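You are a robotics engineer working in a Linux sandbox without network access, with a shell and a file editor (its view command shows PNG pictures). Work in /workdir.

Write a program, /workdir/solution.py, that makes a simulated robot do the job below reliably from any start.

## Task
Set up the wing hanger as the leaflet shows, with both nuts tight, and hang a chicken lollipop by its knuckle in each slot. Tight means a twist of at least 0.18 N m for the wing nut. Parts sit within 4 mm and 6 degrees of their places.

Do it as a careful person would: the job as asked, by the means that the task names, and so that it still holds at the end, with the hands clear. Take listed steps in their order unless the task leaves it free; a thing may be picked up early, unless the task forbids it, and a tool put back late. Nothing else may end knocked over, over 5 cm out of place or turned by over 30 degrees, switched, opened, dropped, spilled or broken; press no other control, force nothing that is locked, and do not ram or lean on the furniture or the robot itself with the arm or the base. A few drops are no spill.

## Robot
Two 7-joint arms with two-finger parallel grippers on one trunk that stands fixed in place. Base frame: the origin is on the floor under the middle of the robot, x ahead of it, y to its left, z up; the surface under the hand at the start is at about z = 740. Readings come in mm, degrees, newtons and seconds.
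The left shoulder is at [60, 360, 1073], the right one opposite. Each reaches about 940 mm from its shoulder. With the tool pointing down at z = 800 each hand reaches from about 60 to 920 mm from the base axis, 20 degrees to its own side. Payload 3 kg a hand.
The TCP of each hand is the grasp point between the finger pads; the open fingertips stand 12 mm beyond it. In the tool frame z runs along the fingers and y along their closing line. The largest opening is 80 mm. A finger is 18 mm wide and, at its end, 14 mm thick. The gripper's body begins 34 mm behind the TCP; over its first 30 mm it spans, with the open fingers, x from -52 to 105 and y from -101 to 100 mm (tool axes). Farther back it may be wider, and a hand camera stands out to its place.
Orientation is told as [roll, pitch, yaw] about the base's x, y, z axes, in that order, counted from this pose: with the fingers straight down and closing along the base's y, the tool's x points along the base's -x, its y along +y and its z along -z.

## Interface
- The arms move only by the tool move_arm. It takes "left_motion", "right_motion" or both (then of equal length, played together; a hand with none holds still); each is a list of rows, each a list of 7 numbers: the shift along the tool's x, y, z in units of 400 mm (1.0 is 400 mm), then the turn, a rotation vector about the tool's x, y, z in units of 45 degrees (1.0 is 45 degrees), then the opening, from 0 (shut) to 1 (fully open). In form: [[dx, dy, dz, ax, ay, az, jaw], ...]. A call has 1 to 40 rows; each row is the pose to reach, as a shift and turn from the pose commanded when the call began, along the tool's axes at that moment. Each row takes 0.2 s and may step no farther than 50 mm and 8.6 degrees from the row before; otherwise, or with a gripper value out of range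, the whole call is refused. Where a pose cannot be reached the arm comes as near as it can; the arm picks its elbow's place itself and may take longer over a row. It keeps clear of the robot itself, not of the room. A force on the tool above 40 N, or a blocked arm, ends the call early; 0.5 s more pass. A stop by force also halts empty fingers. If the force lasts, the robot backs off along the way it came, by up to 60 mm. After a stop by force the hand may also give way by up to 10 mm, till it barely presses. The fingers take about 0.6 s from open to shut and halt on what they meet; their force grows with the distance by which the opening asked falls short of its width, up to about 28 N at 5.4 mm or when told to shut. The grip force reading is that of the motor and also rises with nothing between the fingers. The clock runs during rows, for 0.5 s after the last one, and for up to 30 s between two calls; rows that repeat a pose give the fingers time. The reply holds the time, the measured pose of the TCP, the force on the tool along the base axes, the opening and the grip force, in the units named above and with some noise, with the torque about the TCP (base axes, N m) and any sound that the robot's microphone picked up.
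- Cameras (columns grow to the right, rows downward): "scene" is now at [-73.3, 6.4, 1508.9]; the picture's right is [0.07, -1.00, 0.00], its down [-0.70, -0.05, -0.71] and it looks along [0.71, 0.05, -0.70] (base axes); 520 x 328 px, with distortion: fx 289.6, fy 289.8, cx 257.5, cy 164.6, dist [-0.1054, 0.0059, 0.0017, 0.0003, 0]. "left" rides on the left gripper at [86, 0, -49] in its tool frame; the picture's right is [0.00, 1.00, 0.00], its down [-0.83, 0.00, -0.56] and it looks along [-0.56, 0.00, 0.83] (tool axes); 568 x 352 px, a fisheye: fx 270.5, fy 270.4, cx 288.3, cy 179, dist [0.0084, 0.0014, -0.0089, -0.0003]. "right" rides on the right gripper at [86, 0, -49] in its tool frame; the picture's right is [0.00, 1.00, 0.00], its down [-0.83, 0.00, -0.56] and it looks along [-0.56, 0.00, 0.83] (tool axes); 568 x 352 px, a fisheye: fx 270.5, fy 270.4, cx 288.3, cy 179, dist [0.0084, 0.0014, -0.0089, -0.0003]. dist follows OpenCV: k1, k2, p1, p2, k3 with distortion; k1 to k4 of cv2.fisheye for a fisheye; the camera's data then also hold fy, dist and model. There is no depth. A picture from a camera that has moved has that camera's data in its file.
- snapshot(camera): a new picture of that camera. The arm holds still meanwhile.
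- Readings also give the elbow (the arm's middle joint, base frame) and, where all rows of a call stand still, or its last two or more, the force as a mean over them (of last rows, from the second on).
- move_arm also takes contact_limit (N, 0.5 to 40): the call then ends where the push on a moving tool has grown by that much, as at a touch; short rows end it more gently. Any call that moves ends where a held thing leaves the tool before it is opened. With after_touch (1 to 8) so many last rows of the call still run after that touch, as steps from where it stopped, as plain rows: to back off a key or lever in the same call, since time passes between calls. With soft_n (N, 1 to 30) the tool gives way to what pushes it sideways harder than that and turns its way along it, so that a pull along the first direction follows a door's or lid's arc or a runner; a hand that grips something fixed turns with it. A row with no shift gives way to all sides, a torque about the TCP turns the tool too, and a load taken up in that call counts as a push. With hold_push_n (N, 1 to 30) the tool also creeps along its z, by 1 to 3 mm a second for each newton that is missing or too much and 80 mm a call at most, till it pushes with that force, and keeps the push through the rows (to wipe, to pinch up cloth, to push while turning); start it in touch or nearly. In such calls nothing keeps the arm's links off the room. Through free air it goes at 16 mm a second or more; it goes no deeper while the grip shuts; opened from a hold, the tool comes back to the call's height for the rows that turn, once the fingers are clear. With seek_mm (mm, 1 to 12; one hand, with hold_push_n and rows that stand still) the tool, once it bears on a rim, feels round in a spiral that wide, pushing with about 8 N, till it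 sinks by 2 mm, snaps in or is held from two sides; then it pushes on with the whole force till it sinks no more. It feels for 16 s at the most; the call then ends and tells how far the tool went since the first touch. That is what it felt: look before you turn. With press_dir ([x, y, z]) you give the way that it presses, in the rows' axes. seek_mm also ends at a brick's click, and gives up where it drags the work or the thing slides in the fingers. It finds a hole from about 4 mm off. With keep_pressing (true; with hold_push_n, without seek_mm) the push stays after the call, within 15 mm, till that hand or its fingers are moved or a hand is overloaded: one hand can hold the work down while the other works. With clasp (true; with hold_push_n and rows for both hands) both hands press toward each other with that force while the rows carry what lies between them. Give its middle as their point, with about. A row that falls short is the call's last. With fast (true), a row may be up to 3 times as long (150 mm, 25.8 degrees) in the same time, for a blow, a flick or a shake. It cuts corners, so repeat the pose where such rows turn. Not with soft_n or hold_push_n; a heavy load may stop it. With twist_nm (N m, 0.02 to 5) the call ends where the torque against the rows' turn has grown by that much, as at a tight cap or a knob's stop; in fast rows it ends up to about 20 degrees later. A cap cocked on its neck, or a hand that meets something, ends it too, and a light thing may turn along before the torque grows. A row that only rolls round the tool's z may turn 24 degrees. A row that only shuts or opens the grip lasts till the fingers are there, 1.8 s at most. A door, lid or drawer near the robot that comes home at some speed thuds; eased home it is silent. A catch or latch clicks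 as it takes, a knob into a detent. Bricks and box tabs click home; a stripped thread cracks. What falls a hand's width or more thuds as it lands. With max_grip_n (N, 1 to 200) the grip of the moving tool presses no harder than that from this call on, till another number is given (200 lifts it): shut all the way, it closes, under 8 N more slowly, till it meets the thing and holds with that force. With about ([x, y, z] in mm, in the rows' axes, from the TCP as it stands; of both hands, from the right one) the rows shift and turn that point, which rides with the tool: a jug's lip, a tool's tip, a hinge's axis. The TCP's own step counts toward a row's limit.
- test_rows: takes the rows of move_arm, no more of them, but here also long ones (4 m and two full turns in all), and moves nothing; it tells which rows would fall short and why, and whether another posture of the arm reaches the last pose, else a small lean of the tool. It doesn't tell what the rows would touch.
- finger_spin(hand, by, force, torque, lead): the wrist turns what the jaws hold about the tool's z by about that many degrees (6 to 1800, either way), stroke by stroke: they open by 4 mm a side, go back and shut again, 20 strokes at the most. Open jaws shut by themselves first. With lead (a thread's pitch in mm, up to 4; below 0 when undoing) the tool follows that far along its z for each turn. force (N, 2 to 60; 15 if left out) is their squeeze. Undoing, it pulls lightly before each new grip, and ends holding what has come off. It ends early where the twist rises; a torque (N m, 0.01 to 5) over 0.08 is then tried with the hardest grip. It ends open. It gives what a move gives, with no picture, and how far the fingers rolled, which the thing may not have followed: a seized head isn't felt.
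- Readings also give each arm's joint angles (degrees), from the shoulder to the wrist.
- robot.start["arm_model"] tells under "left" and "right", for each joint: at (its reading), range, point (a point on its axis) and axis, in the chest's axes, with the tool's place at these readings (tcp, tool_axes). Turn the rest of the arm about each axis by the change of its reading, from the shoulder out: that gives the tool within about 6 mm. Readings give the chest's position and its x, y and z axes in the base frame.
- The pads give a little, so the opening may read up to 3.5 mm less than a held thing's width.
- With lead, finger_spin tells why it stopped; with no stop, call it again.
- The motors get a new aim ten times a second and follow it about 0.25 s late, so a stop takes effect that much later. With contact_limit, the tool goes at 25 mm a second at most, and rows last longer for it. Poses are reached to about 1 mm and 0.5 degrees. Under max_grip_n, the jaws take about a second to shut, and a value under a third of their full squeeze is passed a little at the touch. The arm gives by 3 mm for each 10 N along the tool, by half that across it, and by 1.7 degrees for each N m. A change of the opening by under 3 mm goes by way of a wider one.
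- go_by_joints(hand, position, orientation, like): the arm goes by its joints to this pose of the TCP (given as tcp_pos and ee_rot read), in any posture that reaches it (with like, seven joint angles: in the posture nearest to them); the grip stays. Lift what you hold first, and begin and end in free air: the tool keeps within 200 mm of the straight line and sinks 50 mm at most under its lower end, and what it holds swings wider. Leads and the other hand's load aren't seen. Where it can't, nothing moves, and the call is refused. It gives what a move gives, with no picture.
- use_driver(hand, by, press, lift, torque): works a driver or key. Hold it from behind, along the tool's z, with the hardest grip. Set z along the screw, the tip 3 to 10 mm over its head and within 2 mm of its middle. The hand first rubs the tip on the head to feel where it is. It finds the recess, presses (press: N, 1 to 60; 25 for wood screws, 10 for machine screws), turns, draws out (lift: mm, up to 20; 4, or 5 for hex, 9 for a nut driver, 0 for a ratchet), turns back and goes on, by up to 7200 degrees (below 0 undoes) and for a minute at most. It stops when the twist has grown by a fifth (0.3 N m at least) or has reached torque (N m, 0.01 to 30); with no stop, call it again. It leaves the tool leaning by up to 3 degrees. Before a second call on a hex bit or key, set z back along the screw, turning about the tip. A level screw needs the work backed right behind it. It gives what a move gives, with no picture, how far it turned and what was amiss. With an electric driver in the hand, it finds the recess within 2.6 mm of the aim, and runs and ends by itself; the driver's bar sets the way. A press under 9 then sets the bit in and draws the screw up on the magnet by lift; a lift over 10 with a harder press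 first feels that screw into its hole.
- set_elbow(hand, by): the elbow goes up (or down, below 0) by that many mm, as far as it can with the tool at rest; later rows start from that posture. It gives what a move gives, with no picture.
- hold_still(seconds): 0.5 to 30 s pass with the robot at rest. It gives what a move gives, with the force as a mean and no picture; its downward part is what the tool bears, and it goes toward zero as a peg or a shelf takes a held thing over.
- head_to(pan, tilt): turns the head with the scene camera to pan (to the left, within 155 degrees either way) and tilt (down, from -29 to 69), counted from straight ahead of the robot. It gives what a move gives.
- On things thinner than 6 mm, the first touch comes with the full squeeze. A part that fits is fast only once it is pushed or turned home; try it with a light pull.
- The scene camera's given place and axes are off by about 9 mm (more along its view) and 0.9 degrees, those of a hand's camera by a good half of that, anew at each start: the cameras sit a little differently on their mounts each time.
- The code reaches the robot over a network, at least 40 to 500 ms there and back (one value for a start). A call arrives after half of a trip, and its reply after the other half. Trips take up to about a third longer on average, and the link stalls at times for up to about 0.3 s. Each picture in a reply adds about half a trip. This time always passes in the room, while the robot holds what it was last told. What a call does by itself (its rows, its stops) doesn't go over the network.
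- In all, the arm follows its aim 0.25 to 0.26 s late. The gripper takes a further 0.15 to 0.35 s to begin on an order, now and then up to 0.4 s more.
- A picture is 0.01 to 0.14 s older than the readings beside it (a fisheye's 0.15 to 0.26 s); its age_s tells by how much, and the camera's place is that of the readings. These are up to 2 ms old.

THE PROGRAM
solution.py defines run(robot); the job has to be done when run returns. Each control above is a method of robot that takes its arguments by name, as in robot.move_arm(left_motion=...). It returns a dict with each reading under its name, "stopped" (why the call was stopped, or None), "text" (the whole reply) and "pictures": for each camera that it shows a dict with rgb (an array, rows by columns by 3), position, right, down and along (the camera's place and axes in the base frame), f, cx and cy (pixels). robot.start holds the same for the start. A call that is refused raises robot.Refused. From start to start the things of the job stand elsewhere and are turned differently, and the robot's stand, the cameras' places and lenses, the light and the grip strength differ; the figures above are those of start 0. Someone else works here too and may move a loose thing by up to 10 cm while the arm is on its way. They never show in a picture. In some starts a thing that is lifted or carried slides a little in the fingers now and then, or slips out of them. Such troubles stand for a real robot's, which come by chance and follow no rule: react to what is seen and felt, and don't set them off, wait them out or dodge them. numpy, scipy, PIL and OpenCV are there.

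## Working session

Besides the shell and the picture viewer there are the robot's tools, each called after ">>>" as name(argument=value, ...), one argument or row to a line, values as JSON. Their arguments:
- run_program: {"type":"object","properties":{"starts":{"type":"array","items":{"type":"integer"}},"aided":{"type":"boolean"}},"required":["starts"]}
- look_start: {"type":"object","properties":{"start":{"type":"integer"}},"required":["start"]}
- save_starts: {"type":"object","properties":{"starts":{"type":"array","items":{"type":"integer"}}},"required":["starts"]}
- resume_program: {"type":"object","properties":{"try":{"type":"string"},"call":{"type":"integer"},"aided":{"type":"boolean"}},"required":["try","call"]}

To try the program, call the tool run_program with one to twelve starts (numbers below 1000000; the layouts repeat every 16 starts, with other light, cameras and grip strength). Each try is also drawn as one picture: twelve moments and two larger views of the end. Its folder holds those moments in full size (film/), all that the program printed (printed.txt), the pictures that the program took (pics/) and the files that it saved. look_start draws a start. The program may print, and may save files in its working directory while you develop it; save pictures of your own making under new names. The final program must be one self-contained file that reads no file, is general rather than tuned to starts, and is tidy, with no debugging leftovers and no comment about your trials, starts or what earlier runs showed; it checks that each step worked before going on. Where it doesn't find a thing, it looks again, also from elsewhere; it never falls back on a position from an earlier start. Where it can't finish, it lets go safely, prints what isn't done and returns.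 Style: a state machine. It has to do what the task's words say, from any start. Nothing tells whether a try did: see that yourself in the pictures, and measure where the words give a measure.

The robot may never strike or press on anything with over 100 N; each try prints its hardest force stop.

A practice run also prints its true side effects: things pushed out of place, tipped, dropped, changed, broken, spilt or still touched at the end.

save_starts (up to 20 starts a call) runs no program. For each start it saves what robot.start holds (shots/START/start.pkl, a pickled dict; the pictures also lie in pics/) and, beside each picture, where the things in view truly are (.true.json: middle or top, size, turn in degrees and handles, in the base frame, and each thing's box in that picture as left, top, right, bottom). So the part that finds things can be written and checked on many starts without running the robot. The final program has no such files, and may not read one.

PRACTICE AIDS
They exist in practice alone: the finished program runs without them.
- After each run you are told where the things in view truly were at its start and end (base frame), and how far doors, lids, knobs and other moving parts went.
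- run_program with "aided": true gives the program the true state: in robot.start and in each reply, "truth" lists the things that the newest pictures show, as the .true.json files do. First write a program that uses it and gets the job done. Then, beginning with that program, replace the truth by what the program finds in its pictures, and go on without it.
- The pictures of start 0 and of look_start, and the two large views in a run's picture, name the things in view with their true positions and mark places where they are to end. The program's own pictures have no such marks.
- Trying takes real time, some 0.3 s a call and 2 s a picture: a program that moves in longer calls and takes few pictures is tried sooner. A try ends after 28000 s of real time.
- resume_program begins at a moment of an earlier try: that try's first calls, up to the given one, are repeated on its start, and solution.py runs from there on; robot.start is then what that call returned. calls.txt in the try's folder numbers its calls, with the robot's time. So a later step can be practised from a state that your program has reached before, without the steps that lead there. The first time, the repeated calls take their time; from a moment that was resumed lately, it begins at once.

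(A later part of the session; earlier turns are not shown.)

```bash
cd /workdir && cat src/p3.py src/p4.py
```

```text
from p2 import *


# ---------------------------------------------------------------------------------------------------- the things

POST_Y, SLOT_YS = 125.0, (69.0, 23.0, -23.0, -69.0)
BOARD_THICKNESS, HOLDER_HEIGHT = 10.0, 20.0
UPRIGHT = 25.0
STUD = Cone(3, 102, 3, 116, 7)


def pan_shape():
    sockets = [row for y, (size, sign) in product((POST_Y, -POST_Y), ((22.5, -1), (15.3, 1)))
               for row in face(rectangle(size, size, y), 32.2, 3.8, sign)]
    return [Edges(prism(rectangle(130, 300), 1.5, 18, 7, sign=1) + sockets)]


def post_parts():
    shaft = [row for row in prism(rectangle(13.7, 13.7), 0, 100, 5, crease=True) if 30 < row[0][2] < 100]
    top = face(rectangle(13.7, 13.7), 100, 2.7) + face(circle(3, 8), 117, 9)
    return [[Edges(shaft)], [Edges(top), STUD]]


def lying_post_parts():
    upper = [row for row in prism(rectangle(13.7, 13.7), 0, 100, 3, crease=True) if row[0][0] < -6.8]
    return [[Edges([row for row in upper if (0 < row[0][2] < 100) == along])] for along in (True, False)]


def rail_shape():
    cuts = [-93.0] + [y + side * 5.4 for y in SLOT_YS[::-1] for side in (-1, 1)] + [93.0]
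    half = [(21.8, -140)]
    for a, b in zip(cuts[::2], cuts[1::2]):
        half += [(21.8, a), (39.4, a), (44, a + 4.6), (44, b - 4.6), (39.4, b), (21.8, b)]
    half += [(21.8, 140)]
    holes = face(circle(4.3, 8, POST_Y), 4, 9) + face(circle(4.3, 8, -POST_Y), 4, 9)
    return [Placed([Edges(prism(half + [(-x, -y) for x, y in half], 0, 4, 6) + holes)], rigid(yaw=90))]


def nut_shape():
    outline = [(7.6, 3), (10.1, 4), (16.3, 10.4), (16.3, 17.3), (14.3, 20.3), (10.3, 20.3), (8, 17.9), (6.5, 10.5)]
    wing = [Edges([row for row in prism(outline, -1.8, 1.8, 2.2, crease=True) if row[0][0] > 7.3 or row[0][1] > 10.5])]
    foot = [row for row in prism(circle(8, 20), 0, 1, 9, crease=True) if row[0][2] == 0]
    top = [row for row in prism(circle(6.9, 18), 9, 11, 9, crease=True) if row[0][2] == 11 and abs(row[0][1]) > 1.5]
    return [Edges(foot + top + face(circle(3.3, 9), 11, 9)), Cone(8, 0, 6.9, 11, 4),
            Placed(wing, rigid(roll=90)), Placed(wing, rigid(yaw=180, roll=90))]


PAN_SHAPE = pan_shape()
MEAT = Bulb((0, 3, 9, 15, 22, 30, 37, 41), (11.5, 14.9, 17.3, 17.7, 16.8, 13.6, 8.7, 5), 28)
KNUCKLE = Bulb((66.5, 69.5, 75, 80.5, 84), (4.2, 7.5, 9, 7.8, 3.8), 20)
LEAFLET_SHEET = rigid(pitch=-62) @ rigid((150, 0, 0))
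LEAFLET_SHAPE = [Placed([Edges(face(rectangle(300, 420), 0, 14, -1))], LEAFLET_SHEET)]


def balls_along(a, b, radius):
    """Overlapping balls (x, y, z, radius) from one point to another."""
    return np.linspace((*a, radius), (*b, radius), 2 + int(norm(np.subtract(b, a)) / (1.2 * radius)))


def balls_at(pose, balls):
    return np.c_[mapped(pose, balls[:, :3]), balls[:, 3]]


PAN_BALLS = np.vstack([balls_along((-64, y, 12), (64, y, 12), 6) for y in (-149, 149)]
                      + [balls_along((x, -149, 12), (x, 149, 12), 6) for x in (-65, 65)]
                      + [balls_along((0, y, 10), (0, y, 20), 16) for y in (-POST_Y, POST_Y)])
LEAFLET_BALLS = balls_at(LEAFLET_SHEET, np.vstack([balls_along((x, -195, -12), (x, 195, -12), 24)
                                                   for x in range(-140, 141, 28)]))


def lying(tilt, height, middle, spin=0.0):
    """A pose of rest with the thing's axis tilted toward x and its middle at a height over the origin."""
    return rigid(height * Z, 0, tilt) @ rigid(-middle * Z, spin)


def colour_step(views, rich, pale, weights, share=50):
    """By how much the given share of the rich points at least is more strongly coloured than the pale ones."""
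    steps = []
    for view in views:
        a, b = (sample(view.tone, view.project(points))[view.shows(points)] @ weights for points in (rich, pale))
        if len(a) and len(b):
            steps.append(np.percentile(a, 100 - share) - np.median(b))
    return np.mean(steps) if steps else 0.0


def post_score(views, pose):
    """A standing post mirrors what is around it, so its shaft may be faint. A lying one is a silvery bar."""
    sides, ends = (likeness(part, views, pose)[0] for part in POST.parts_in(pose))
    if tilt_of(pose) < UPRIGHT:
        return min(sides + 0.1, ends)
    bar = np.linspace((-7, 0, 9), (-7, 0, 91), 6)
    beside = np.vstack([bar + (0, 13, 0), bar - (0, 13, 0)])
    contrast = colour_step(views, mapped(pose, beside), mapped(pose, bar), [-1, 1, 1], 80)
    return 0.6 * min(sides, ends + 0.2, contrast) + 0.15 * likeness([STUD], views, pose)[0]


def rail_score(views, pose):
    return likeness(RAIL.shape, views, pose)[0]


def nut_score(views, pose):
    """A nut is greyer than what it lies on."""
    around = mapped(pose, 9 * Z) + [(x, y, -8) for x, y in circle(27, 16)]
    metal = mapped(pose, [(0, 0, 3), (0, 0, 7), (11, 0, 9), (-11, 0, 9), (12.5, 0, 15), (-12.5, 0, 15)])
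    greyness = np.clip(colour_step(views, around, metal, [0, 1, 1], 75), -1, 0.6)
    return likeness(NUT.shape, views, pose)[0] + 0.2 * greyness


def lollipop_score(views, pose):
    """A lollipop has red meat and a pale knuckle, where a drumette is of one colour. Mostly it stands or lies flat."""
    odd = np.clip(min(tilt_of(pose), abs(tilt_of(pose) - LOLLIPOP.lying_tilt)) - 3, 0, 10)
    meat = mapped(pose, [(x, y, 14) for x, y in circle(8, 8)])
    knuckle = mapped(pose, [(x, y, 76) for x, y in circle(4, 6)])
    colour = min(colour_step(views, meat, knuckle, [-0.7, 1, 1]), 1.5)
    return likeness(LOLLIPOP.shape, views, pose)[0] + 0.3 * colour - 0.009 * odd


@dataclass(eq=False)
class Grip:
    height: float            # of the grasp point over the thing's foot
    width: float             # between the shut jaws
    opening: float           # of the jaws before and after


@dataclass(eq=False)
class Kind:
    """What is known of a kind of thing. Its z runs up from its foot; the jaws close on it along its y."""
    name: str
    parts: list              # of its shape, each of which has to show
    balls: np.ndarray        # the room that it takes
    rests: list              # the usual ways in which it rests, each with the yaws worth trying
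    odd_rests: list          # the ways in which it may come to rest after a fall
    middle: float            # the height of the point that stands out in a picture
    grip: Grip               # when it stands
    side_grip: Grip          # when it lies
    lying_tilt: float        # of its axis when it lies on a level surface
    period: float            # the turn after which it is the same again; 0 if it is round
    score: object            # tells how well views show it in a pose
    least_scores: tuple      # that count as seeing it from afar and from close by
    lying_parts: list = None

    @property
    def shape(self):
        return sum(self.parts, [])

    def parts_in(self, pose):
        return self.lying_parts if self.lying_parts and tilt_of(pose) > UPRIGHT else self.parts


POST = Kind("post", post_parts(), balls_along((0, 0, 9), (0, 0, 110), 9),
            rests=[(rigid(), range(0, 90, 15))],
            odd_rests=[(lying(90, 7, 55), range(first, first + 180, 6)) for first in (0, 180)],
            middle=55, grip=Grip(88, 14, 36), side_grip=Grip(86, 14, 30), lying_tilt=90,
            period=90, score=post_score, least_scores=(0.225, 0.3), lying_parts=lying_post_parts())
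RAIL = Kind("rail", [rail_shape()],
            np.vstack([balls_along((-x, y, z), (x, y, z), 10)
                       for x, y, z in ((85, -36, 4), (132, -13, 4), (132, 13, 4), (85, 36, 4), (40, 0, 13))]),
            rests=[(rigid(), range(0, 180, 5))],
            odd_rests=[(rigid(height * Z, roll=roll), range(0, 360, 5)) for height, roll in ((10, 12), (14, 19))],
            middle=4, grip=Grip(19.5, 10, 36), side_grip=None, lying_tilt=0,
            period=180, score=rail_score, least_scores=(0.4, 0.4))
NUT = Kind("nut", [nut_shape()], balls_along((-8, 0, 10), (8, 0, 10), 10),
           rests=[(rigid(), range(0, 180, 15))] + [(lying(tilt, 7, 9, spin), range(0, 360, 15))
                                                   for tilt, spin in ((96, 77), (96, 103), (117, 90))],
           odd_rests=[(lying(180, 11.3, 9, 90), range(0, 180, 15))],
           middle=9, grip=Grip(23.5, 3.5, 28), side_grip=Grip(14, 31, 48), lying_tilt=96,
           period=180, score=nut_score, least_scores=(0.31, 0.31))
LOLLIPOP = Kind("lollipop", [[MEAT, Cone(4, 43, 4, 66, 8), KNUCKLE]],
                np.array([(0, 0, 18, 18), (0, 0, 42, 8), (0, 0, 58, 6), (0, 0, 75, 9)]),
                rests=[(rigid(), [0]), (lying(99, 18, 18), range(0, 360, 6))],
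                odd_rests=[(lying(tilt, 18, 18), range(0, 360, 9)) for tilt in (40, 63, 81, 119)],
                middle=18, grip=Grip(79, 16.5, 34), side_grip=Grip(75, 17, 36), lying_tilt=99,
                period=0, score=lollipop_score, least_scores=(0.81, 0.81))
MEAT_GRIP, LENGTHWISE_NUT_GRIP = Grip(19, 34, 54), Grip(10, 17.5, 40)


@dataclass(eq=False)
class Thing:
    kind: Kind
    pose: np.ndarray
    score: float = 0.0

    @property
    def middle(self):
        return mapped(self.pose, self.kind.middle * Z)

    @property
    def upright(self):
        return tilt_of(self.pose) < UPRIGHT

    @property
    def direction(self):
        """The bearing from a lying thing's foot to its top; for a nut on its head, across the wings."""
        return bearing(self.pose[:3, 2]) if tilt_of(self.pose) < 150 else yaw_of(self.pose) + 90

    @property
    def shape(self):
        return sum(self.kind.parts_in(self.pose), [])

    @property
    def balls(self):
        return balls_at(self.pose, self.kind.balls)

    @property
    def bottom(self):
        return (self.balls[:, 2] - self.balls[:, 3]).min()

    def seen_from(self, frame):
        return Thing(self.kind, inverse(frame) @ self.pose, self.score)

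    def carried_by(self, frame):
        return Thing(self.kind, frame @ self.pose, self.score)


# ---------------------------------------------------------------------------------------------------- finding

def find_pan(view, centre, span):
    """The pose of the dark oblong within span of the centre that best matches the pan, or None."""
    light = np.log(cv2.GaussianBlur(view.rgb, (0, 0), 1).mean(2, dtype=np.float32) + 8)
    places = grid(span, 10) + centre + 10 * Z
    inside = grid(40, 20) * [1, 3, 0]
    sides = [np.linspace(a, b, 7) for a, b in (((-85, -130, 0), (-85, 130, 0)), ((90, -130, 0), (90, 130, 0)),
                                               ((-50, 170, 0), (50, 170, 0)), ((-50, -170, 0), (50, -170, 0)))]
    best, pose = 0.3, None
    for yaw in range(-90, 90, 6):
        dark, *around = (sample(light, view.project(places[:, None] + mapped(rigid(yaw=yaw), points))).mean(1)
                         for points in (inside, *sides))
        contrast = (np.min(around, 0) + np.mean(around, 0)) / 2 - dark
        if contrast.max() > best:
            best, pose = contrast.max(), rigid(places[contrast.argmax()] - 10 * Z, yaw)
    return None if pose is None else fit(PAN_SHAPE, [view], pose, [15, 15, 0, 0, 0, 5])[0]


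def find_leaflet(view, seen_pan, pan):
    """The pose of the leaflet, or None. The view is first turned till the pan that it shows is in its true place."""
    seen, true = (unit((pose[:3, 3] - view.eye) @ view.axes) for pose in (seen_pan, pan))
    view.remount(np.r_[0, 0, 0, np.degrees(np.cross(seen, true))])
    poses = [pan @ rigid((170, 30, -BOARD_THICKNESS), yaw) for yaw in range(-30, 31, 3)]
    score, pose = sweep([LEAFLET_SHAPE], [view], poses, grid(150, 6), 1.5)[0]
    return pose if score > 0.15 else None


def sweep(parts, views, poses, shifts, blur):
    """Each of the poses at the shift that suits it best, with its likeness; the best come first."""
    found = []
    for pose in poses:
        scores = np.min([likeness(part, views, pose, shifts, blur) for part in parts], 0)
        found.append((scores.max(), rigid(shifts[scores.argmax()]) @ pose))
    return sorted(found, key=lambda guess: -guess[0])


def blobs(kind, views, centre, span):
    """Places around the centre where something of a nut's or a lollipop's size stands out in all views."""
    step, window, least = (1.5, 31, 0.15) if kind is NUT else (3.0, 41, 0.3)
    points = grid(span + 40, step) + centre + (kind.middle - 4) * Z
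    points = points.reshape(round(np.sqrt(len(points))), -1, 3)
    maps = []
    for view in views:
        rgb = sample(view.rgb, view.project(points))
        odd = tone_of(rgb) - tone_of(cv2.medianBlur(rgb, window))
        salience = np.minimum(norm(odd, axis=2), 1.0) if kind is NUT else odd[..., 1]
        maps.append(cv2.GaussianBlur(salience * view.shows(points), (0, 0), 3.5))
    salience = np.min(maps, 0)
    peaks = (salience == cv2.dilate(salience, np.ones((13, 13)))) & (salience > least)
    peaks &= np.abs(points - centre)[..., :2].max(2) <= span
    return points[peaks][np.argsort(-salience[peaks])]


def outlines(kind, rest, yaws, views, centre, span):
    """Places around the centre where the edges in the views suggest a post or the rail, the likeliest first."""
    step, used = (3, views) if kind is POST and tilt_of(rest) < UPRIGHT else (4, views[:1])
    best = [sweep(kind.parts_in(rest), used, [rigid(tile, yaw) @ rest for yaw in yaws], grid(32, step), step / 2)[0]
            for tile in grid(span + 29, 60) + centre]
    return [thing.middle for thing in ranked(Thing(kind, pose, score) for score, pose in best)]


def ranked(things):
    return sorted(things, key=lambda thing: -thing.score)


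def refine(thing, views):
    """The thing, fitted to the views and scored. A post shows its height and its lean badly, so those stay."""
    kind = thing.kind
    lean = 6.0 if kind is RAIL or kind is not POST and not thing.upright else 0.0
    rise = 0.0 if kind is POST else 4.0
    pose, _ = fit(thing.shape, views, thing.pose, [4, 4, rise, lean, lean, 8], pivot=rigid(thing.middle))
    return Thing(kind, pose, kind.score(views, pose))


def recognise(kind, groups, views, point, floors):
    """The ways in which a thing may rest near the point; a later group of rests is tried if none is certain yet."""
    step, things = 2.0 if kind is NUT else 3.0, []
    for rests in groups:
        guesses = []
        for (rest, yaws), height in product(rests, floors):
            poses = [rigid((*point[:2], height), yaw) @ rest for yaw in yaws]
            score, pose = sweep(kind.parts_in(rest), views, poses, grid(12, step), step / 2)[0]
            guesses.append(Thing(kind, pose, score))
        things += [refine(guess, views) for guess in ranked(guesses)[:4]]
        if any(thing.score > 1.18 * kind.least_scores[1] for thing in things):
            break
    return things


def detect(kind, groups, views, centre, span, taken, floors, close):
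    """The things of this kind within span of a centre on the board's level, but not inside the taken balls.

    floors tells at which heights such a thing may rest at a point.
    """
    def free(point):
        outside = (norm(taken[:, :3] - point, axis=1) > taken[:, 3] + 3).all()
        return outside and floors(kind, point) and all(view.shows(point) for view in views)

    points = (blobs(kind, views, centre, span) if kind in (NUT, LOLLIPOP)
              else outlines(kind, *groups[0][0], views, centre, span))
    points = [centre, *filter(free, points)][:5 if kind is RAIL else 10]
    things = []
    for thing in ranked(sum((recognise(kind, groups, views, point, floors(kind, point)) for point in points), [])):
        resting = thing.middle[2] > centre[2] - BOARD_THICKNESS - 3 and thing.bottom < centre[2] + HOLDER_HEIGHT + 4
        if thing.score > kind.least_scores[close] and resting and free(thing.middle):
            things += [] if any(overlap(thing, other, views) for other in things) else [thing]
    return things


def overlap(one, other, views):
    """Whether two things take much the same room, or would but for their distance from the camera, and so are one."""
    a, b, ray = one.balls, other.balls, one.middle - views[0].eye
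    reach = (1.3 if one.kind is POST else 0.65) * (a[:, 3:] + b[:, 3])
    slide = ray / ray[2] * (other.middle[2] - one.middle[2])
    return any((cdist(a[:, :3] + shift, b[:, :3]) < reach).any() for shift in (0, slide))
from p3 import *


# ---------------------------------------------------------------------------------------------------- the arms

OPEN = 80.0
WRIST_BACK, WRIST_ASIDE, ARM_LENGTH = 207.0, 88.0, 715.0
HANDS_APART = 205.0
HALF_TURN = 179.0
GIVE_PER_NEWTON = np.array([0.15, 0.15, 0.3])


class Setback(Exception):
    """A step did not go as planned."""


def wrist_of(pose):
    return mapped(tool_frame(pose), -WRIST_BACK * Z)


class Hand:
    """One arm with its gripper and camera. aim is the commanded pose, load the thing that it holds."""

    def __init__(self, robot, side):
        self.robot, self.side, self.reply = robot, side, robot.start
        self.sign = 1 if side == "left" else -1
        first_joint = np.array(robot.start["arm_model"][side]["point"][0])
        self.shoulder = robot.start["chest position"] + first_joint @ np.array(robot.start["chest axes"])
        self.rest_pose = at(self.shoulder + [285, 15 * self.sign, -33])
        self.aim = self.rest_pose
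        self.aim, self.jaw = self.pose, OPEN
        self.mount = np.zeros(6)
        self.load = None

    def reading(self, name):
        return np.array(self.reply[f"{self.side}_{name}"])

    @property
    def pose(self):
        turn = rigid(self.reading("tcp_pos"), *self.reading("ee_rot")[::-1])
        return tool_pose(turn @ DOWN, self.aim[3])

    @property
    def gap(self):
        return float(self.reading("finger_gap"))

    def slack(self, pose):
        """By how much the arm could stretch beyond the pose, or come nearer to where the other hand rests."""
        along, wrist = tool_frame(pose)[:3, 2], wrist_of(pose)
        arm = wrist - self.shoulder
        return min(ARM_LENGTH - np.hypot(arm @ along, norm(np.cross(arm, along)) - WRIST_ASIDE),
                   apart(wrist, self.rest_pose[:3] * [1, -1, 1]) - HANDS_APART)

    def easy_yaw(self, point):
        """The yaw at which the wrist is in the middle of its range."""
        return bearing(point[:3] - self.shoulder) - 45 * self.sign

    def easy_turn(self, point, yaw):
        """The yaw, give or take whole turns, that winds the wrist least."""
        return self.easy_yaw(point) + wrap(yaw - self.easy_yaw(point))

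    def winding(self, pose):
        """About how far the wrist is from the middle of its range."""
        return pose[3] - self.easy_yaw(pose) - self.sign * max(0, pose[4])

    def reaches(self, pose):
        return self.slack(pose) > 6 and abs(self.winding(pose)) < 145

    def drawn_in(self, pose, slack=20):
        """The pose, moved toward the shoulder till it is within reach."""
        while self.slack(pose) < slack and apart(pose, self.shoulder) > 100:
            pose = moved(pose, 5 * heading(bearing(self.shoulder - pose[:3])))
        return pose

    def rows(self, poses, jaw):
        base = inverse(tool_frame(self.aim))
        steps = [base @ tool_frame(pose) for pose in poses]
        return [[*step[:3, 3] / 400, *Rotation.from_matrix(step[:3, :3]).as_rotvec(degrees=True) / 45, jaw / OPEN]
                for step in steps]

    def send(self, poses, jaw, **options):
        """Plays the poses; False if the hand stopped on the way or fell short."""
        while poses:
            within = np.abs(np.array(poses[:40])[:, 3] - self.aim[3]) < HALF_TURN + 0.5
            count = len(within) if within.all() else within.argmin()
            self.reply = self.robot.move_arm(**{f"{self.side}_motion": self.rows(poses[:count], jaw)}, **options)
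            self.aim, self.jaw, poses = poses[count - 1], jaw, poses[count:]
            short = "out of reach" in self.reply["text"] and norm((self.pose - self.aim)[:3]) > 5
            if self.reply["stopped"] or short:
                self.aim = self.pose
                return False
        return True

    def path(self, stops, pace=40.0, turn=8.0):
        poses, last = [], self.aim
        for stop in stops:
            count = int(np.ceil(max(1, norm((stop - last)[:3]) / pace, norm((stop - last)[3:]) / turn)))
            poses += list(np.linspace(last, stop, count + 1)[1:])
            last = stop
        return poses

    def try_move(self, *stops, jaw=None, pace=40.0, turn=8.0, rest=0, **options):
        poses = self.path(stops, pace, turn)
        poses += [poses[-1] if poses else self.aim] * rest
        return self.send(poses, self.jaw if jaw is None else jaw, **options)

    def move(self, *stops, **options):
        if not self.try_move(*stops, **options):
            raise Setback(f"the {self.side} arm stopped: {self.reply['stopped'] or 'out of reach'}")
        self.check_load()

    def glide(self, *stops, jaw=None, rest=0):
        """Moves through free air in legs, and keeps the elbow in between them."""
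        poses = [self.drawn_in(pose, 3) for pose in self.path(stops, 30 if self.load else 42)]
        legs = np.array_split(poses, int(np.ceil(len(poses) / 6)))
        for leg in legs:
            self.straighten()
            self.move(*leg, jaw=jaw, pace=45, turn=8.3, rest=rest if leg is legs[-1] else 0)

    def park(self):
        """Goes to the pose of rest. It is reached from the front, which does not swing the elbow out."""
        risen = level(self.aim, max(self.aim[2], self.rest_pose[2] - 70))
        self.glide(risen, risen, moved(self.rest_pose, (140, 0, 0)), jaw=OPEN)
        self.glide(self.rest_pose)

    def check_load(self):
        if self.load and self.gap < 1.5:
            raise Setback(f"the {self.load.kind.name} slipped out")

    def straighten(self):
        """Brings the elbow back over the line from shoulder to wrist; left alone it drifts out toward the walls."""
        for _ in range(4):
            joints = self.reading("joint angles")
            if abs(joints[2]) < 10:
                break
            step = np.clip(joints[2], -20, 20)
            joints[[0, 2]] += step * np.cos(np.radians(joints[1])), -step
            try:
                self.reply = self.robot.go_by_joints(hand=self.side, position=list(self.aim[:3]), like=list(joints),
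                                                     orientation=list(wrap(self.aim[:2:-1])))
            except self.robot.Refused:
                break

    def touch(self, shift, force, pace):
        """Shifts the hand till it meets something; True if it did."""
        met = not self.try_move(moved(self.aim, shift), pace=pace, contact_limit=force)
        self.check_load()
        return met

    def seek(self, force):
        """Feels round for the hole that the load bears on the rim of, pushes it in, and eases off."""
        self.send([self.aim] * 2, self.jaw, hold_push_n=force, seek_mm=4, press_dir=list(-tool_frame(self.aim)[2, :3]))
        self.aim = moved(self.pose, -GIVE_PER_NEWTON * self.reading("ft_force"))
        self.move(self.pose)

    def roll(self, angle, sink=0.0, rest=0, **options):
        """Turns the hand about its own axis, clockwise as seen from above."""
        parts = np.linspace(0, 1, 1 + int(np.ceil(abs(angle) / 23)))[1:]
        poses = [tool_pose(tool_frame(self.aim) @ rigid(part * sink * Z, part * angle), self.aim[3] - part * angle)
                 for part in parts]
        return self.send(poses + poses[-1:] * rest, self.jaw, **options)

    def grip(self, jaw):
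        self.send([self.aim] * 2, jaw)

    def holds(self, grip):
        return abs(self.gap - grip.width) < max(2.0, 0.25 * grip.width)

    def settle(self, pose, load):
        """Goes to the pose and takes out the error with which the arm brings the load there."""
        for _ in range(3):
            self.move(self.aim + pose - self.pose, pace=15, rest=1)
            miss = (load.carried_by(tool_frame(pose)).balls - load.carried_by(tool_frame(self.pose)).balls)[:, :3]
            if (np.abs(miss) < [0.45, 0.45, 1.2]).all():
                break

    def look(self):
        picture = self.robot.snapshot(camera=self.side)["pictures"][self.side]
        return View(picture, self.mount, self.pose, self.gap)
```

```bash
cd /workdir && cat src/p5.py
```

```text
from p4 import *


# ---------------------------------------------------------------------------------------------------- the table

HIGHEST_CARRY = 245.0
LEFT_END = 480.0             # how far to the left of the pan a hand may go; a wall stands beyond the table
DISHES_BEGIN = -250.0        # to the right of this there is only food, in dishes that low hands have to avoid
SPOTS = [(x, y) for x in (-170, -135) for y in range(-60, 341, 40)]


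@dataclass
class Fit:
    """How a part goes down into its place."""
    depth: float             # of the place under where the part first meets its mate
    left: float              # of that depth once the part is pushed home
    slack: float             # by how much the hand may stay higher than that
    force: float


FITS = {POST: Fit(28, 0, 12, 6), RAIL: Fit(17, 0, 6, 7), NUT: Fit(13, 6, 3, 3)}


@dataclass(eq=False)
class Place:
    """Where a thing is to end, in the pan's frame."""
    name: str
    kind: Kind
    pose: np.ndarray
    filled: bool = False
    setbacks: int = 0
    plan: object = None      # by which it was filled
    twist: float = 0.0       # that a nut has been given, in N m
    inspected: bool = False


def places_in_order():
    sides = (("right", -POST_Y), ("left", POST_Y))
    return ([Place(f"the {side} post", POST, rigid((0, y, 4))) for side, y in sides]
            + [Place("the rail", RAIL, rigid((0, 0, 104), 90))]
            + [Place(f"the {side} wing nut", NUT, rigid((0, y, 108))) for side, y in sides]
            + [Place(f"the lollipop in {row} slot {number}", LOLLIPOP, rigid((x, y, 40)))
               for row, x in (("far", 27), ("near", -27)) for number, y in enumerate(SLOT_YS, 1)])


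class Room:
    """What is known of the table top. origin is where the pan first stood, on the board."""

    def __init__(self):
        self.origin = self.pan = None
        self.places = places_in_order()
        self.leaflet = self.holder = np.zeros((0, 4))
        self.loose = []
        self.misses = []            # where a close look did not show what had been seen from afar

    @property
    def board(self):
        return self.origin[2, 3]

    @property
    def decoys(self):
        """Balls about the points that have misled twice."""
        return [(*one, 12) for one, other in combinations(self.misses, 2) if apart(one, other) < 15]

    def point(self, x, y):
        return mapped(self.origin, (x, y, 0))

    def seat(self, place):
        return self.pan @ place.pose

    def things(self, kind):
        return [thing for thing in self.loose if thing.kind is kind]

    def balls(self, but=()):
        """The room that is taken, without that of the given loose things."""
        mounted = [Thing(place.kind, self.seat(place)) for place in self.places if place.filled]
        return np.vstack([balls_at(self.pan, PAN_BALLS), self.leaflet, self.holder]
                         + [thing.balls for thing in mounted + self.loose if thing not in but])

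    def tidy(self):
        """Forgets the misses, and the sightings of a kind of thing of which all are in their places."""
        wanted = {place.kind for place in self.places if not place.filled}
        self.loose, self.misses = [thing for thing in self.loose if thing.kind in wanted], []

    def floors(self, kind, point):
        """The heights at which a thing may rest at a point: in or on the posts' holder, in the pan, or elsewhere."""
        if kind is not LOLLIPOP and mapped(inverse(self.origin), point)[1] < DISHES_BEGIN:
            return []
        if kind is POST and any(apart(ball, point) < 25 for ball in self.holder):
            return [self.board, self.board + HOLDER_HEIGHT]
        in_pan = (np.abs(mapped(inverse(self.pan), point)[:2]) < (60, 145)).all()
        return [self.board + 4] if in_pan else [self.board, self.board - BOARD_THICKNESS]

    def find(self, kind, views, centre, span, close):
        """Notes the things that the views show; unless they are from close by, a better earlier sighting stays.

        Lying posts are sought only where no new one stands.
        """
        found, known, on_board = [], self.things(kind), level(at(centre), self.board)[:3]
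        for groups in ([kind.rests], [kind.odd_rests]) if kind is POST else [[kind.rests, kind.odd_rests]]:
            taken = np.vstack([self.balls(but=known), *self.decoys])
            found += detect(kind, groups, views, on_board, span, taken, self.floors, close)
            new = [thing for thing in found if not any(overlap(thing, other, views) for other in known)]
            if any(thing.score > kind.least_scores[1] for thing in new):
                break
        for thing in found:
            same = [other for other in self.things(kind) if overlap(thing, other, views)]
            if close or all(thing.score > other.score for other in same):
                self.loose = [other for other in self.loose if other not in same] + [thing]
        return found

    def hanger_in(self, views, kind):
        """The pan's pose by those parts of the hanger that a thing of this kind has to line up with."""
        mates = {POST: POST, RAIL: POST, NUT: RAIL, LOLLIPOP: RAIL}[kind]
        shape = [Placed(mates.shape, place.pose) for place in self.places if place.filled and place.kind is mates]
        shape += [] if kind is LOLLIPOP else PAN_SHAPE

        def fitted(guess):
            pose, _ = fit(shape, views, guess, [4, 4, 0, 0, 0, 2])
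            return likeness(shape, views, pose)[0], pose

        score, pan = fitted(self.pan)
        if score < 0.28:
            turned = [self.pan @ rigid(yaw=yaw) for yaw in range(-32, 33, 4)]
            far_score, far_pan = fitted(sweep([shape], views, turned, grid(120, 4), 3)[0][1])
            return far_pan if far_score > max(0.33, 1.4 * score) else self.pan
        return pan

    def way_out(self, place):
        """The direction in which a thing leaves its place."""
        return np.sign(place.pose[0, 3]) * self.pan[:3, 0] if place.kind is LOLLIPOP else Z

    def staging(self, place):
        """The shift from a place to where a thing is held for a last look before it goes in."""
        return 47 * self.way_out(place) + 14 * Z if place.kind is LOLLIPOP else (FITS[place.kind].depth + 20) * Z

    def at_place(self, place, views):
        """The thing that the views show in the place or a little way out of it, or None."""
        kind, shape = place.kind, [KNUCKLE] if place.kind is LOLLIPOP else place.kind.shape
        poses = [self.seat(place) @ rigid(yaw=yaw) for yaw in (range(0, 180, 12) if kind is NUT else [0])]
        ways = np.outer(range(0, 16 if kind is LOLLIPOP else 7, 3), self.way_out(place))
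        _, pose = sweep([shape], views, poses, (grid(2, 1)[:, None] + ways).reshape(-1, 3), 1)[0]
        pose, _ = fit(shape, views, pose, [2, 2, 2, 0, 0, 0 if kind is LOLLIPOP else 5])
        return Thing(kind, pose) if likeness(shape, views, pose)[0] > 0.15 else None

    def sits(self, thing, place):
        return thing is not None and norm(thing.pose[:3, 3] - self.seat(place)[:3, 3]) < 3.2


def clearance(balls, pose, jaw, load=None, tips=True):
    """The least distance between the balls and the hand at a pose with its load."""
    half = jaw / 2
    boxes = np.array([(-9, 9, half + 14, 0, 12), (-9, 9, half + 23, -8, 0), (-9, 9, half + 33, -17, -8),
                      (-12, 12, half + 52, -34, -17), (-45, 45, 101, -48, -34), (-52, 88, 101, -60, -48),
                      (-52, 105, 101, -250, -60)][0 if tips else 2:])
    low, high = boxes[:, [0, 2, 3]] * [1, -1, 1], boxes[:, [1, 2, 4]]
    local = mapped(inverse(tool_frame(pose)), balls[:, :3])
    gaps = norm(local[:, None] - np.clip(local[:, None], low, high), axis=2) - balls[:, 3:]
    return min(gaps.min(), spacing(np.c_[local, balls[:, 3]], load.balls)) if load else gaps.min()


def spacing(one, other):
    """The least distance between two sets of balls."""
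    return (cdist(one[:, :3], other[:, :3]) - one[:, 3:] - other[:, 3]).min()


# ---------------------------------------------------------------------------------------------------- planning

PITCHES = (0, -12, -24)
LEANS = (77, 60, 40)         # of the fingers against the axis of a thing that they set upright
LAYING_GRIPS = {POST: [(POST.side_grip, 0)],         # each with the turn of the hand against the lying thing
                NUT: [(NUT.side_grip if abs(turn) < 45 else LENGTHWISE_NUT_GRIP, turn) for turn in range(-66, 89, 22)],
                LOLLIPOP: [(MEAT_GRIP, turn) for turn in range(-45, 46, 15)]}
BODY_CORNERS = [(x, y, z) for x, z in ((-45, -34), (-52, -48), (88, -48), (105, -60)) for y in (-101, 101)]


@dataclass(eq=False)
class Plan:
    """How a hand takes a thing and where it puts it: into its place or, as the given result, on a free spot."""
    cost: float
    hand: Hand
    thing: Thing
    grip: Grip
    pick: np.ndarray
    put: np.ndarray
    result: Thing = None
    hold: np.ndarray = None  # the hand's frame in that of the place

    @property
    def load(self):
        return self.thing.seen_from(tool_frame(self.pick))


def holds(hand, kind, pose, pitch, turns=None):
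    """The poses in which the hand holds a standing thing with its fingers leaning by the pitch."""
    return [tool_pose(pose @ rigid(kind.grip.height * Z, turn, pitch) @ DOWN, hand.easy_yaw(pose[:3, 3]))
            for turn in (range(0, 360, kind.period or 15) if turns is None else turns)]


def centred(thing):
    """The pose of the thing, shifted to rest on the origin."""
    return rigid(-np.r_[thing.balls[:, :2].mean(0), thing.bottom]) @ thing.pose


class Planner:
    """Chooses the thing, the hand and the grasp for a place."""

    def __init__(self, room, hands):
        self.room, self.hands = room, hands
        self.failed_poses = []

    def plan(self, place, favourite, busy_hand):
        """The easiest way to fill the place, else the easiest move that makes that possible, else None."""
        things = self.room.things(place.kind)
        steep = [thing for thing in things if tilt_of(thing.pose) < 50]
        plans = [plan for thing in steep for plan in self.installs(thing, place)]
        if not plans:
            plans = [plan for thing in steep for plan in self.relays(thing, place)]
            plans += [plan for thing in things if not thing.upright for plan in self.rightings(thing)]
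        return min(plans, default=None, key=lambda plan: plan.cost - 10 * plan.thing.score
                   - 30 * (plan.thing is favourite) - 2 * (plan.hand is busy_hand))

    def unloading(self, plan):
        """A plan for putting the load of a plan that has failed on a free spot, or else back where it was."""
        thing = plan.thing
        if plan.result is None:
            plans = self.set_downs(0, plan.hand, thing, plan.grip, plan.pick, self.standing(thing))
        else:
            plans = self.stand_ups(thing) if plan.result.upright and not thing.upright else self.set_downs(
                0, plan.hand, thing, plan.grip, plan.pick, self.on_spots(thing, centred(plan.result)))
        back = Plan(0, plan.hand, thing, plan.grip, plan.pick, plan.pick, thing)
        return min((other for other in plans if other.hand is plan.hand), default=back, key=lambda other: other.cost)

    def effort(self, hand, pose, grip, balls, tips=True):
        """How awkward a pose is; infinite if it is out of reach or too tight."""
        wrist, top = wrist_of(pose), level(pose, self.room.board + HIGHEST_CARRY - 15)
        left, folded = wrist[1] - self.room.origin[1, 3], max(0, 520 - apart(wrist, hand.shoulder))
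        lowest = mapped(tool_frame(pose), BODY_CORNERS)[:, 2].min() - self.room.board
        if left > LEFT_END or lowest < -6 or pose[4] < -37 or abs(pose[5]) > 22:
            return np.inf
        if not (hand.reaches(pose) and hand.reaches(top)):
            return np.inf
        free = clearance(balls, pose, grip.opening, tips=tips)
        failed = sum(norm((pose - other) * [1, 1, 1, 1.5, 2, 2]) < 20 for other in self.failed_poses)
        return (np.inf if free < 1 else 0.5 * max(0, 18 - free) + 0.04 * max(0, 50 - hand.slack(pose))
                + 0.02 * abs(pose[3]) + (0.1 + 0.0015 * folded) * max(0, -pose[4]) + 0.04 * max(0, left - 150)
                + 0.5 * abs(pose[5]) + 15 * failed)

    def easiest(self, hand, poses, grip, balls, tips=True):
        return min(((self.effort(hand, pose, grip, balls, tips), pose) for pose in poses), key=lambda pair: pair[0])

    def picks(self, thing, pitches, balls):
        for hand, pitch in product(self.hands, pitches):
            cost, pick = self.easiest(hand, holds(hand, thing.kind, thing.pose, pitch), thing.kind.grip, balls)
            if cost < np.inf:
                yield cost, hand, pitch, pick

    def installs(self, thing, place, but=()):
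        kind, seat, balls = thing.kind, self.room.seat(place), self.room.balls(but=(thing, *but))
        for cost, hand, pitch, pick in self.picks(thing, PITCHES if kind in (POST, LOLLIPOP) else [0], balls):
            easy = hand.easy_yaw(seat[:3, 3])
            turns = {LOLLIPOP: (0, -15, 15), NUT: [np.clip(0, easy - 25, easy + 55) - yaw_of(seat)]}.get(kind)
            puts = [put for put in holds(hand, kind, seat, pitch, turns)
                    if self.effort(hand, moved(put, self.room.staging(place)), kind.grip, balls, False) < np.inf]
            if puts:
                extra, put = self.easiest(hand, puts, kind.grip, balls, False)
                if extra < np.inf:
                    yield Plan(cost + extra + 0.01 * apart(pick, put), hand, thing, kind.grip, pick, put,
                               hold=inverse(seat) @ tool_frame(put))

    def on_spots(self, thing, pose, but=()):
        """The thing in the given pose about each spot where it has room."""
        balls = self.room.balls(but=(thing, *but))
        results = [Thing(thing.kind, self.room.origin @ rigid((x, y, 0)) @ pose, thing.score) for x, y in SPOTS]
        return [result for result in results if spacing(balls, result.balls) > 22]

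    def set_downs(self, cost, hand, thing, grip, pick, results):
        balls = self.room.balls(but=[thing])
        for result in results:
            put = tool_pose(result.pose @ inverse(thing.pose) @ tool_frame(pick), hand.easy_yaw(result.middle))
            extra = self.effort(hand, put, grip, balls)
            if extra < np.inf:
                yield Plan(cost + extra + 0.01 * apart(pick, put), hand, thing, grip, pick, put, result)

    def standing(self, thing):
        """The thing standing on each spot where it has room, turned in several ways."""
        turns = (90, 270) if thing.kind is RAIL else range(0, 360, 90)
        return [result for turn in turns for result in self.on_spots(thing, rigid(yaw=turn))]

    def relays(self, thing, place):
        """Moves of a standing thing to a spot from where it can be put into its place."""
        picks = list(self.picks(thing, [0] if thing.kind is RAIL else PITCHES, self.room.balls(but=[thing])))
        for result in self.standing(thing) if picks else []:
            onward = next(self.installs(result, place, but=[thing]), None)
            for cost, hand, _, pick in picks if onward else []:
                yield from self.set_downs(cost + onward.cost, hand, thing, thing.kind.grip, pick, [result])

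    def rightings(self, thing):
        if thing.kind.side_grip:
            yield from self.stand_ups(thing)
            yield from self.lays(thing)

    def stand_ups(self, thing, but=()):
        """The hand takes a lying thing by its top end and turns sideways, which sets the thing upright.

        Its camera then comes near the table, so this is not done among the dishes.
        A nut is too low for the whole turn; it is let go leaning, and tips onto its foot.
        """
        grip, balls = thing.kind.side_grip, self.room.balls(but=(thing, *but))
        point, tilt = mapped(thing.pose, grip.height * Z), tilt_of(thing.pose)
        ways = [(lean - tilt, lean, grip.height) for lean in LEANS if -28 < lean - tilt < 20]
        if thing.kind is NUT:
            ways = [(max(82 - tilt, -24), 58, 20)]
        hands = self.hands if mapped(inverse(self.room.origin), point)[1] > DISHES_BEGIN else []
        for hand, (pitch, release, height) in product(hands, ways):
            pick = at(point, hand.easy_turn(point, thing.direction + 180), pitch)
            cost = self.effort(hand, pick, grip, balls)
            for result in self.on_spots(thing, rigid(), but) if cost < np.inf else []:
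                put = at(result.pose[:3, 3] + height * Z, 90 * hand.sign, release)
                extra = self.effort(hand, put, grip, balls)
                if extra < np.inf:
                    yield Plan(cost + extra + 0.01 * apart(pick, put), hand, thing, grip, pick, put, result)

    def lays(self, thing):
        """The hand takes a lying thing from above and lays it on a spot from where it can be stood up."""
        kind, direction, balls = thing.kind, thing.direction, self.room.balls(but=[thing])
        rise, rolls, picks = 0, [0], []
        if kind is LOLLIPOP:
            rise, rolls, balls = 4, (0, -20, 20), np.vstack([balls, thing.balls[-1]])
        for hand, (grip, offset), turn, pitch, roll in product(self.hands, LAYING_GRIPS[kind], (0, 180),
                                                               (*PITCHES, -36), rolls):
            point = mapped(thing.pose, grip.height * Z) + rise * Z
            pick = at(point, hand.easy_turn(point, direction + turn + offset), pitch, roll)
            picks.append((self.effort(hand, pick, grip, balls) + 0.2 * abs(offset), hand, grip, pick))
        picks = [choice for choice in sorted(picks, key=lambda choice: choice[0])[:8] if choice[0] < np.inf]
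        flat = rigid(pitch=max(kind.lying_tilt - tilt_of(thing.pose), -35)) @ rigid(yaw=-direction)
        for aim in range(0, 360, 90) if picks else []:
            for result in self.on_spots(thing, centred(thing.carried_by(rigid(yaw=aim) @ flat))):
                onward = next(self.stand_ups(result, but=[thing]), None)
                for cost, hand, grip, pick in picks if onward else []:
                    yield from self.set_downs(cost + onward.cost + 10, hand, thing, grip, pick, [result])
```

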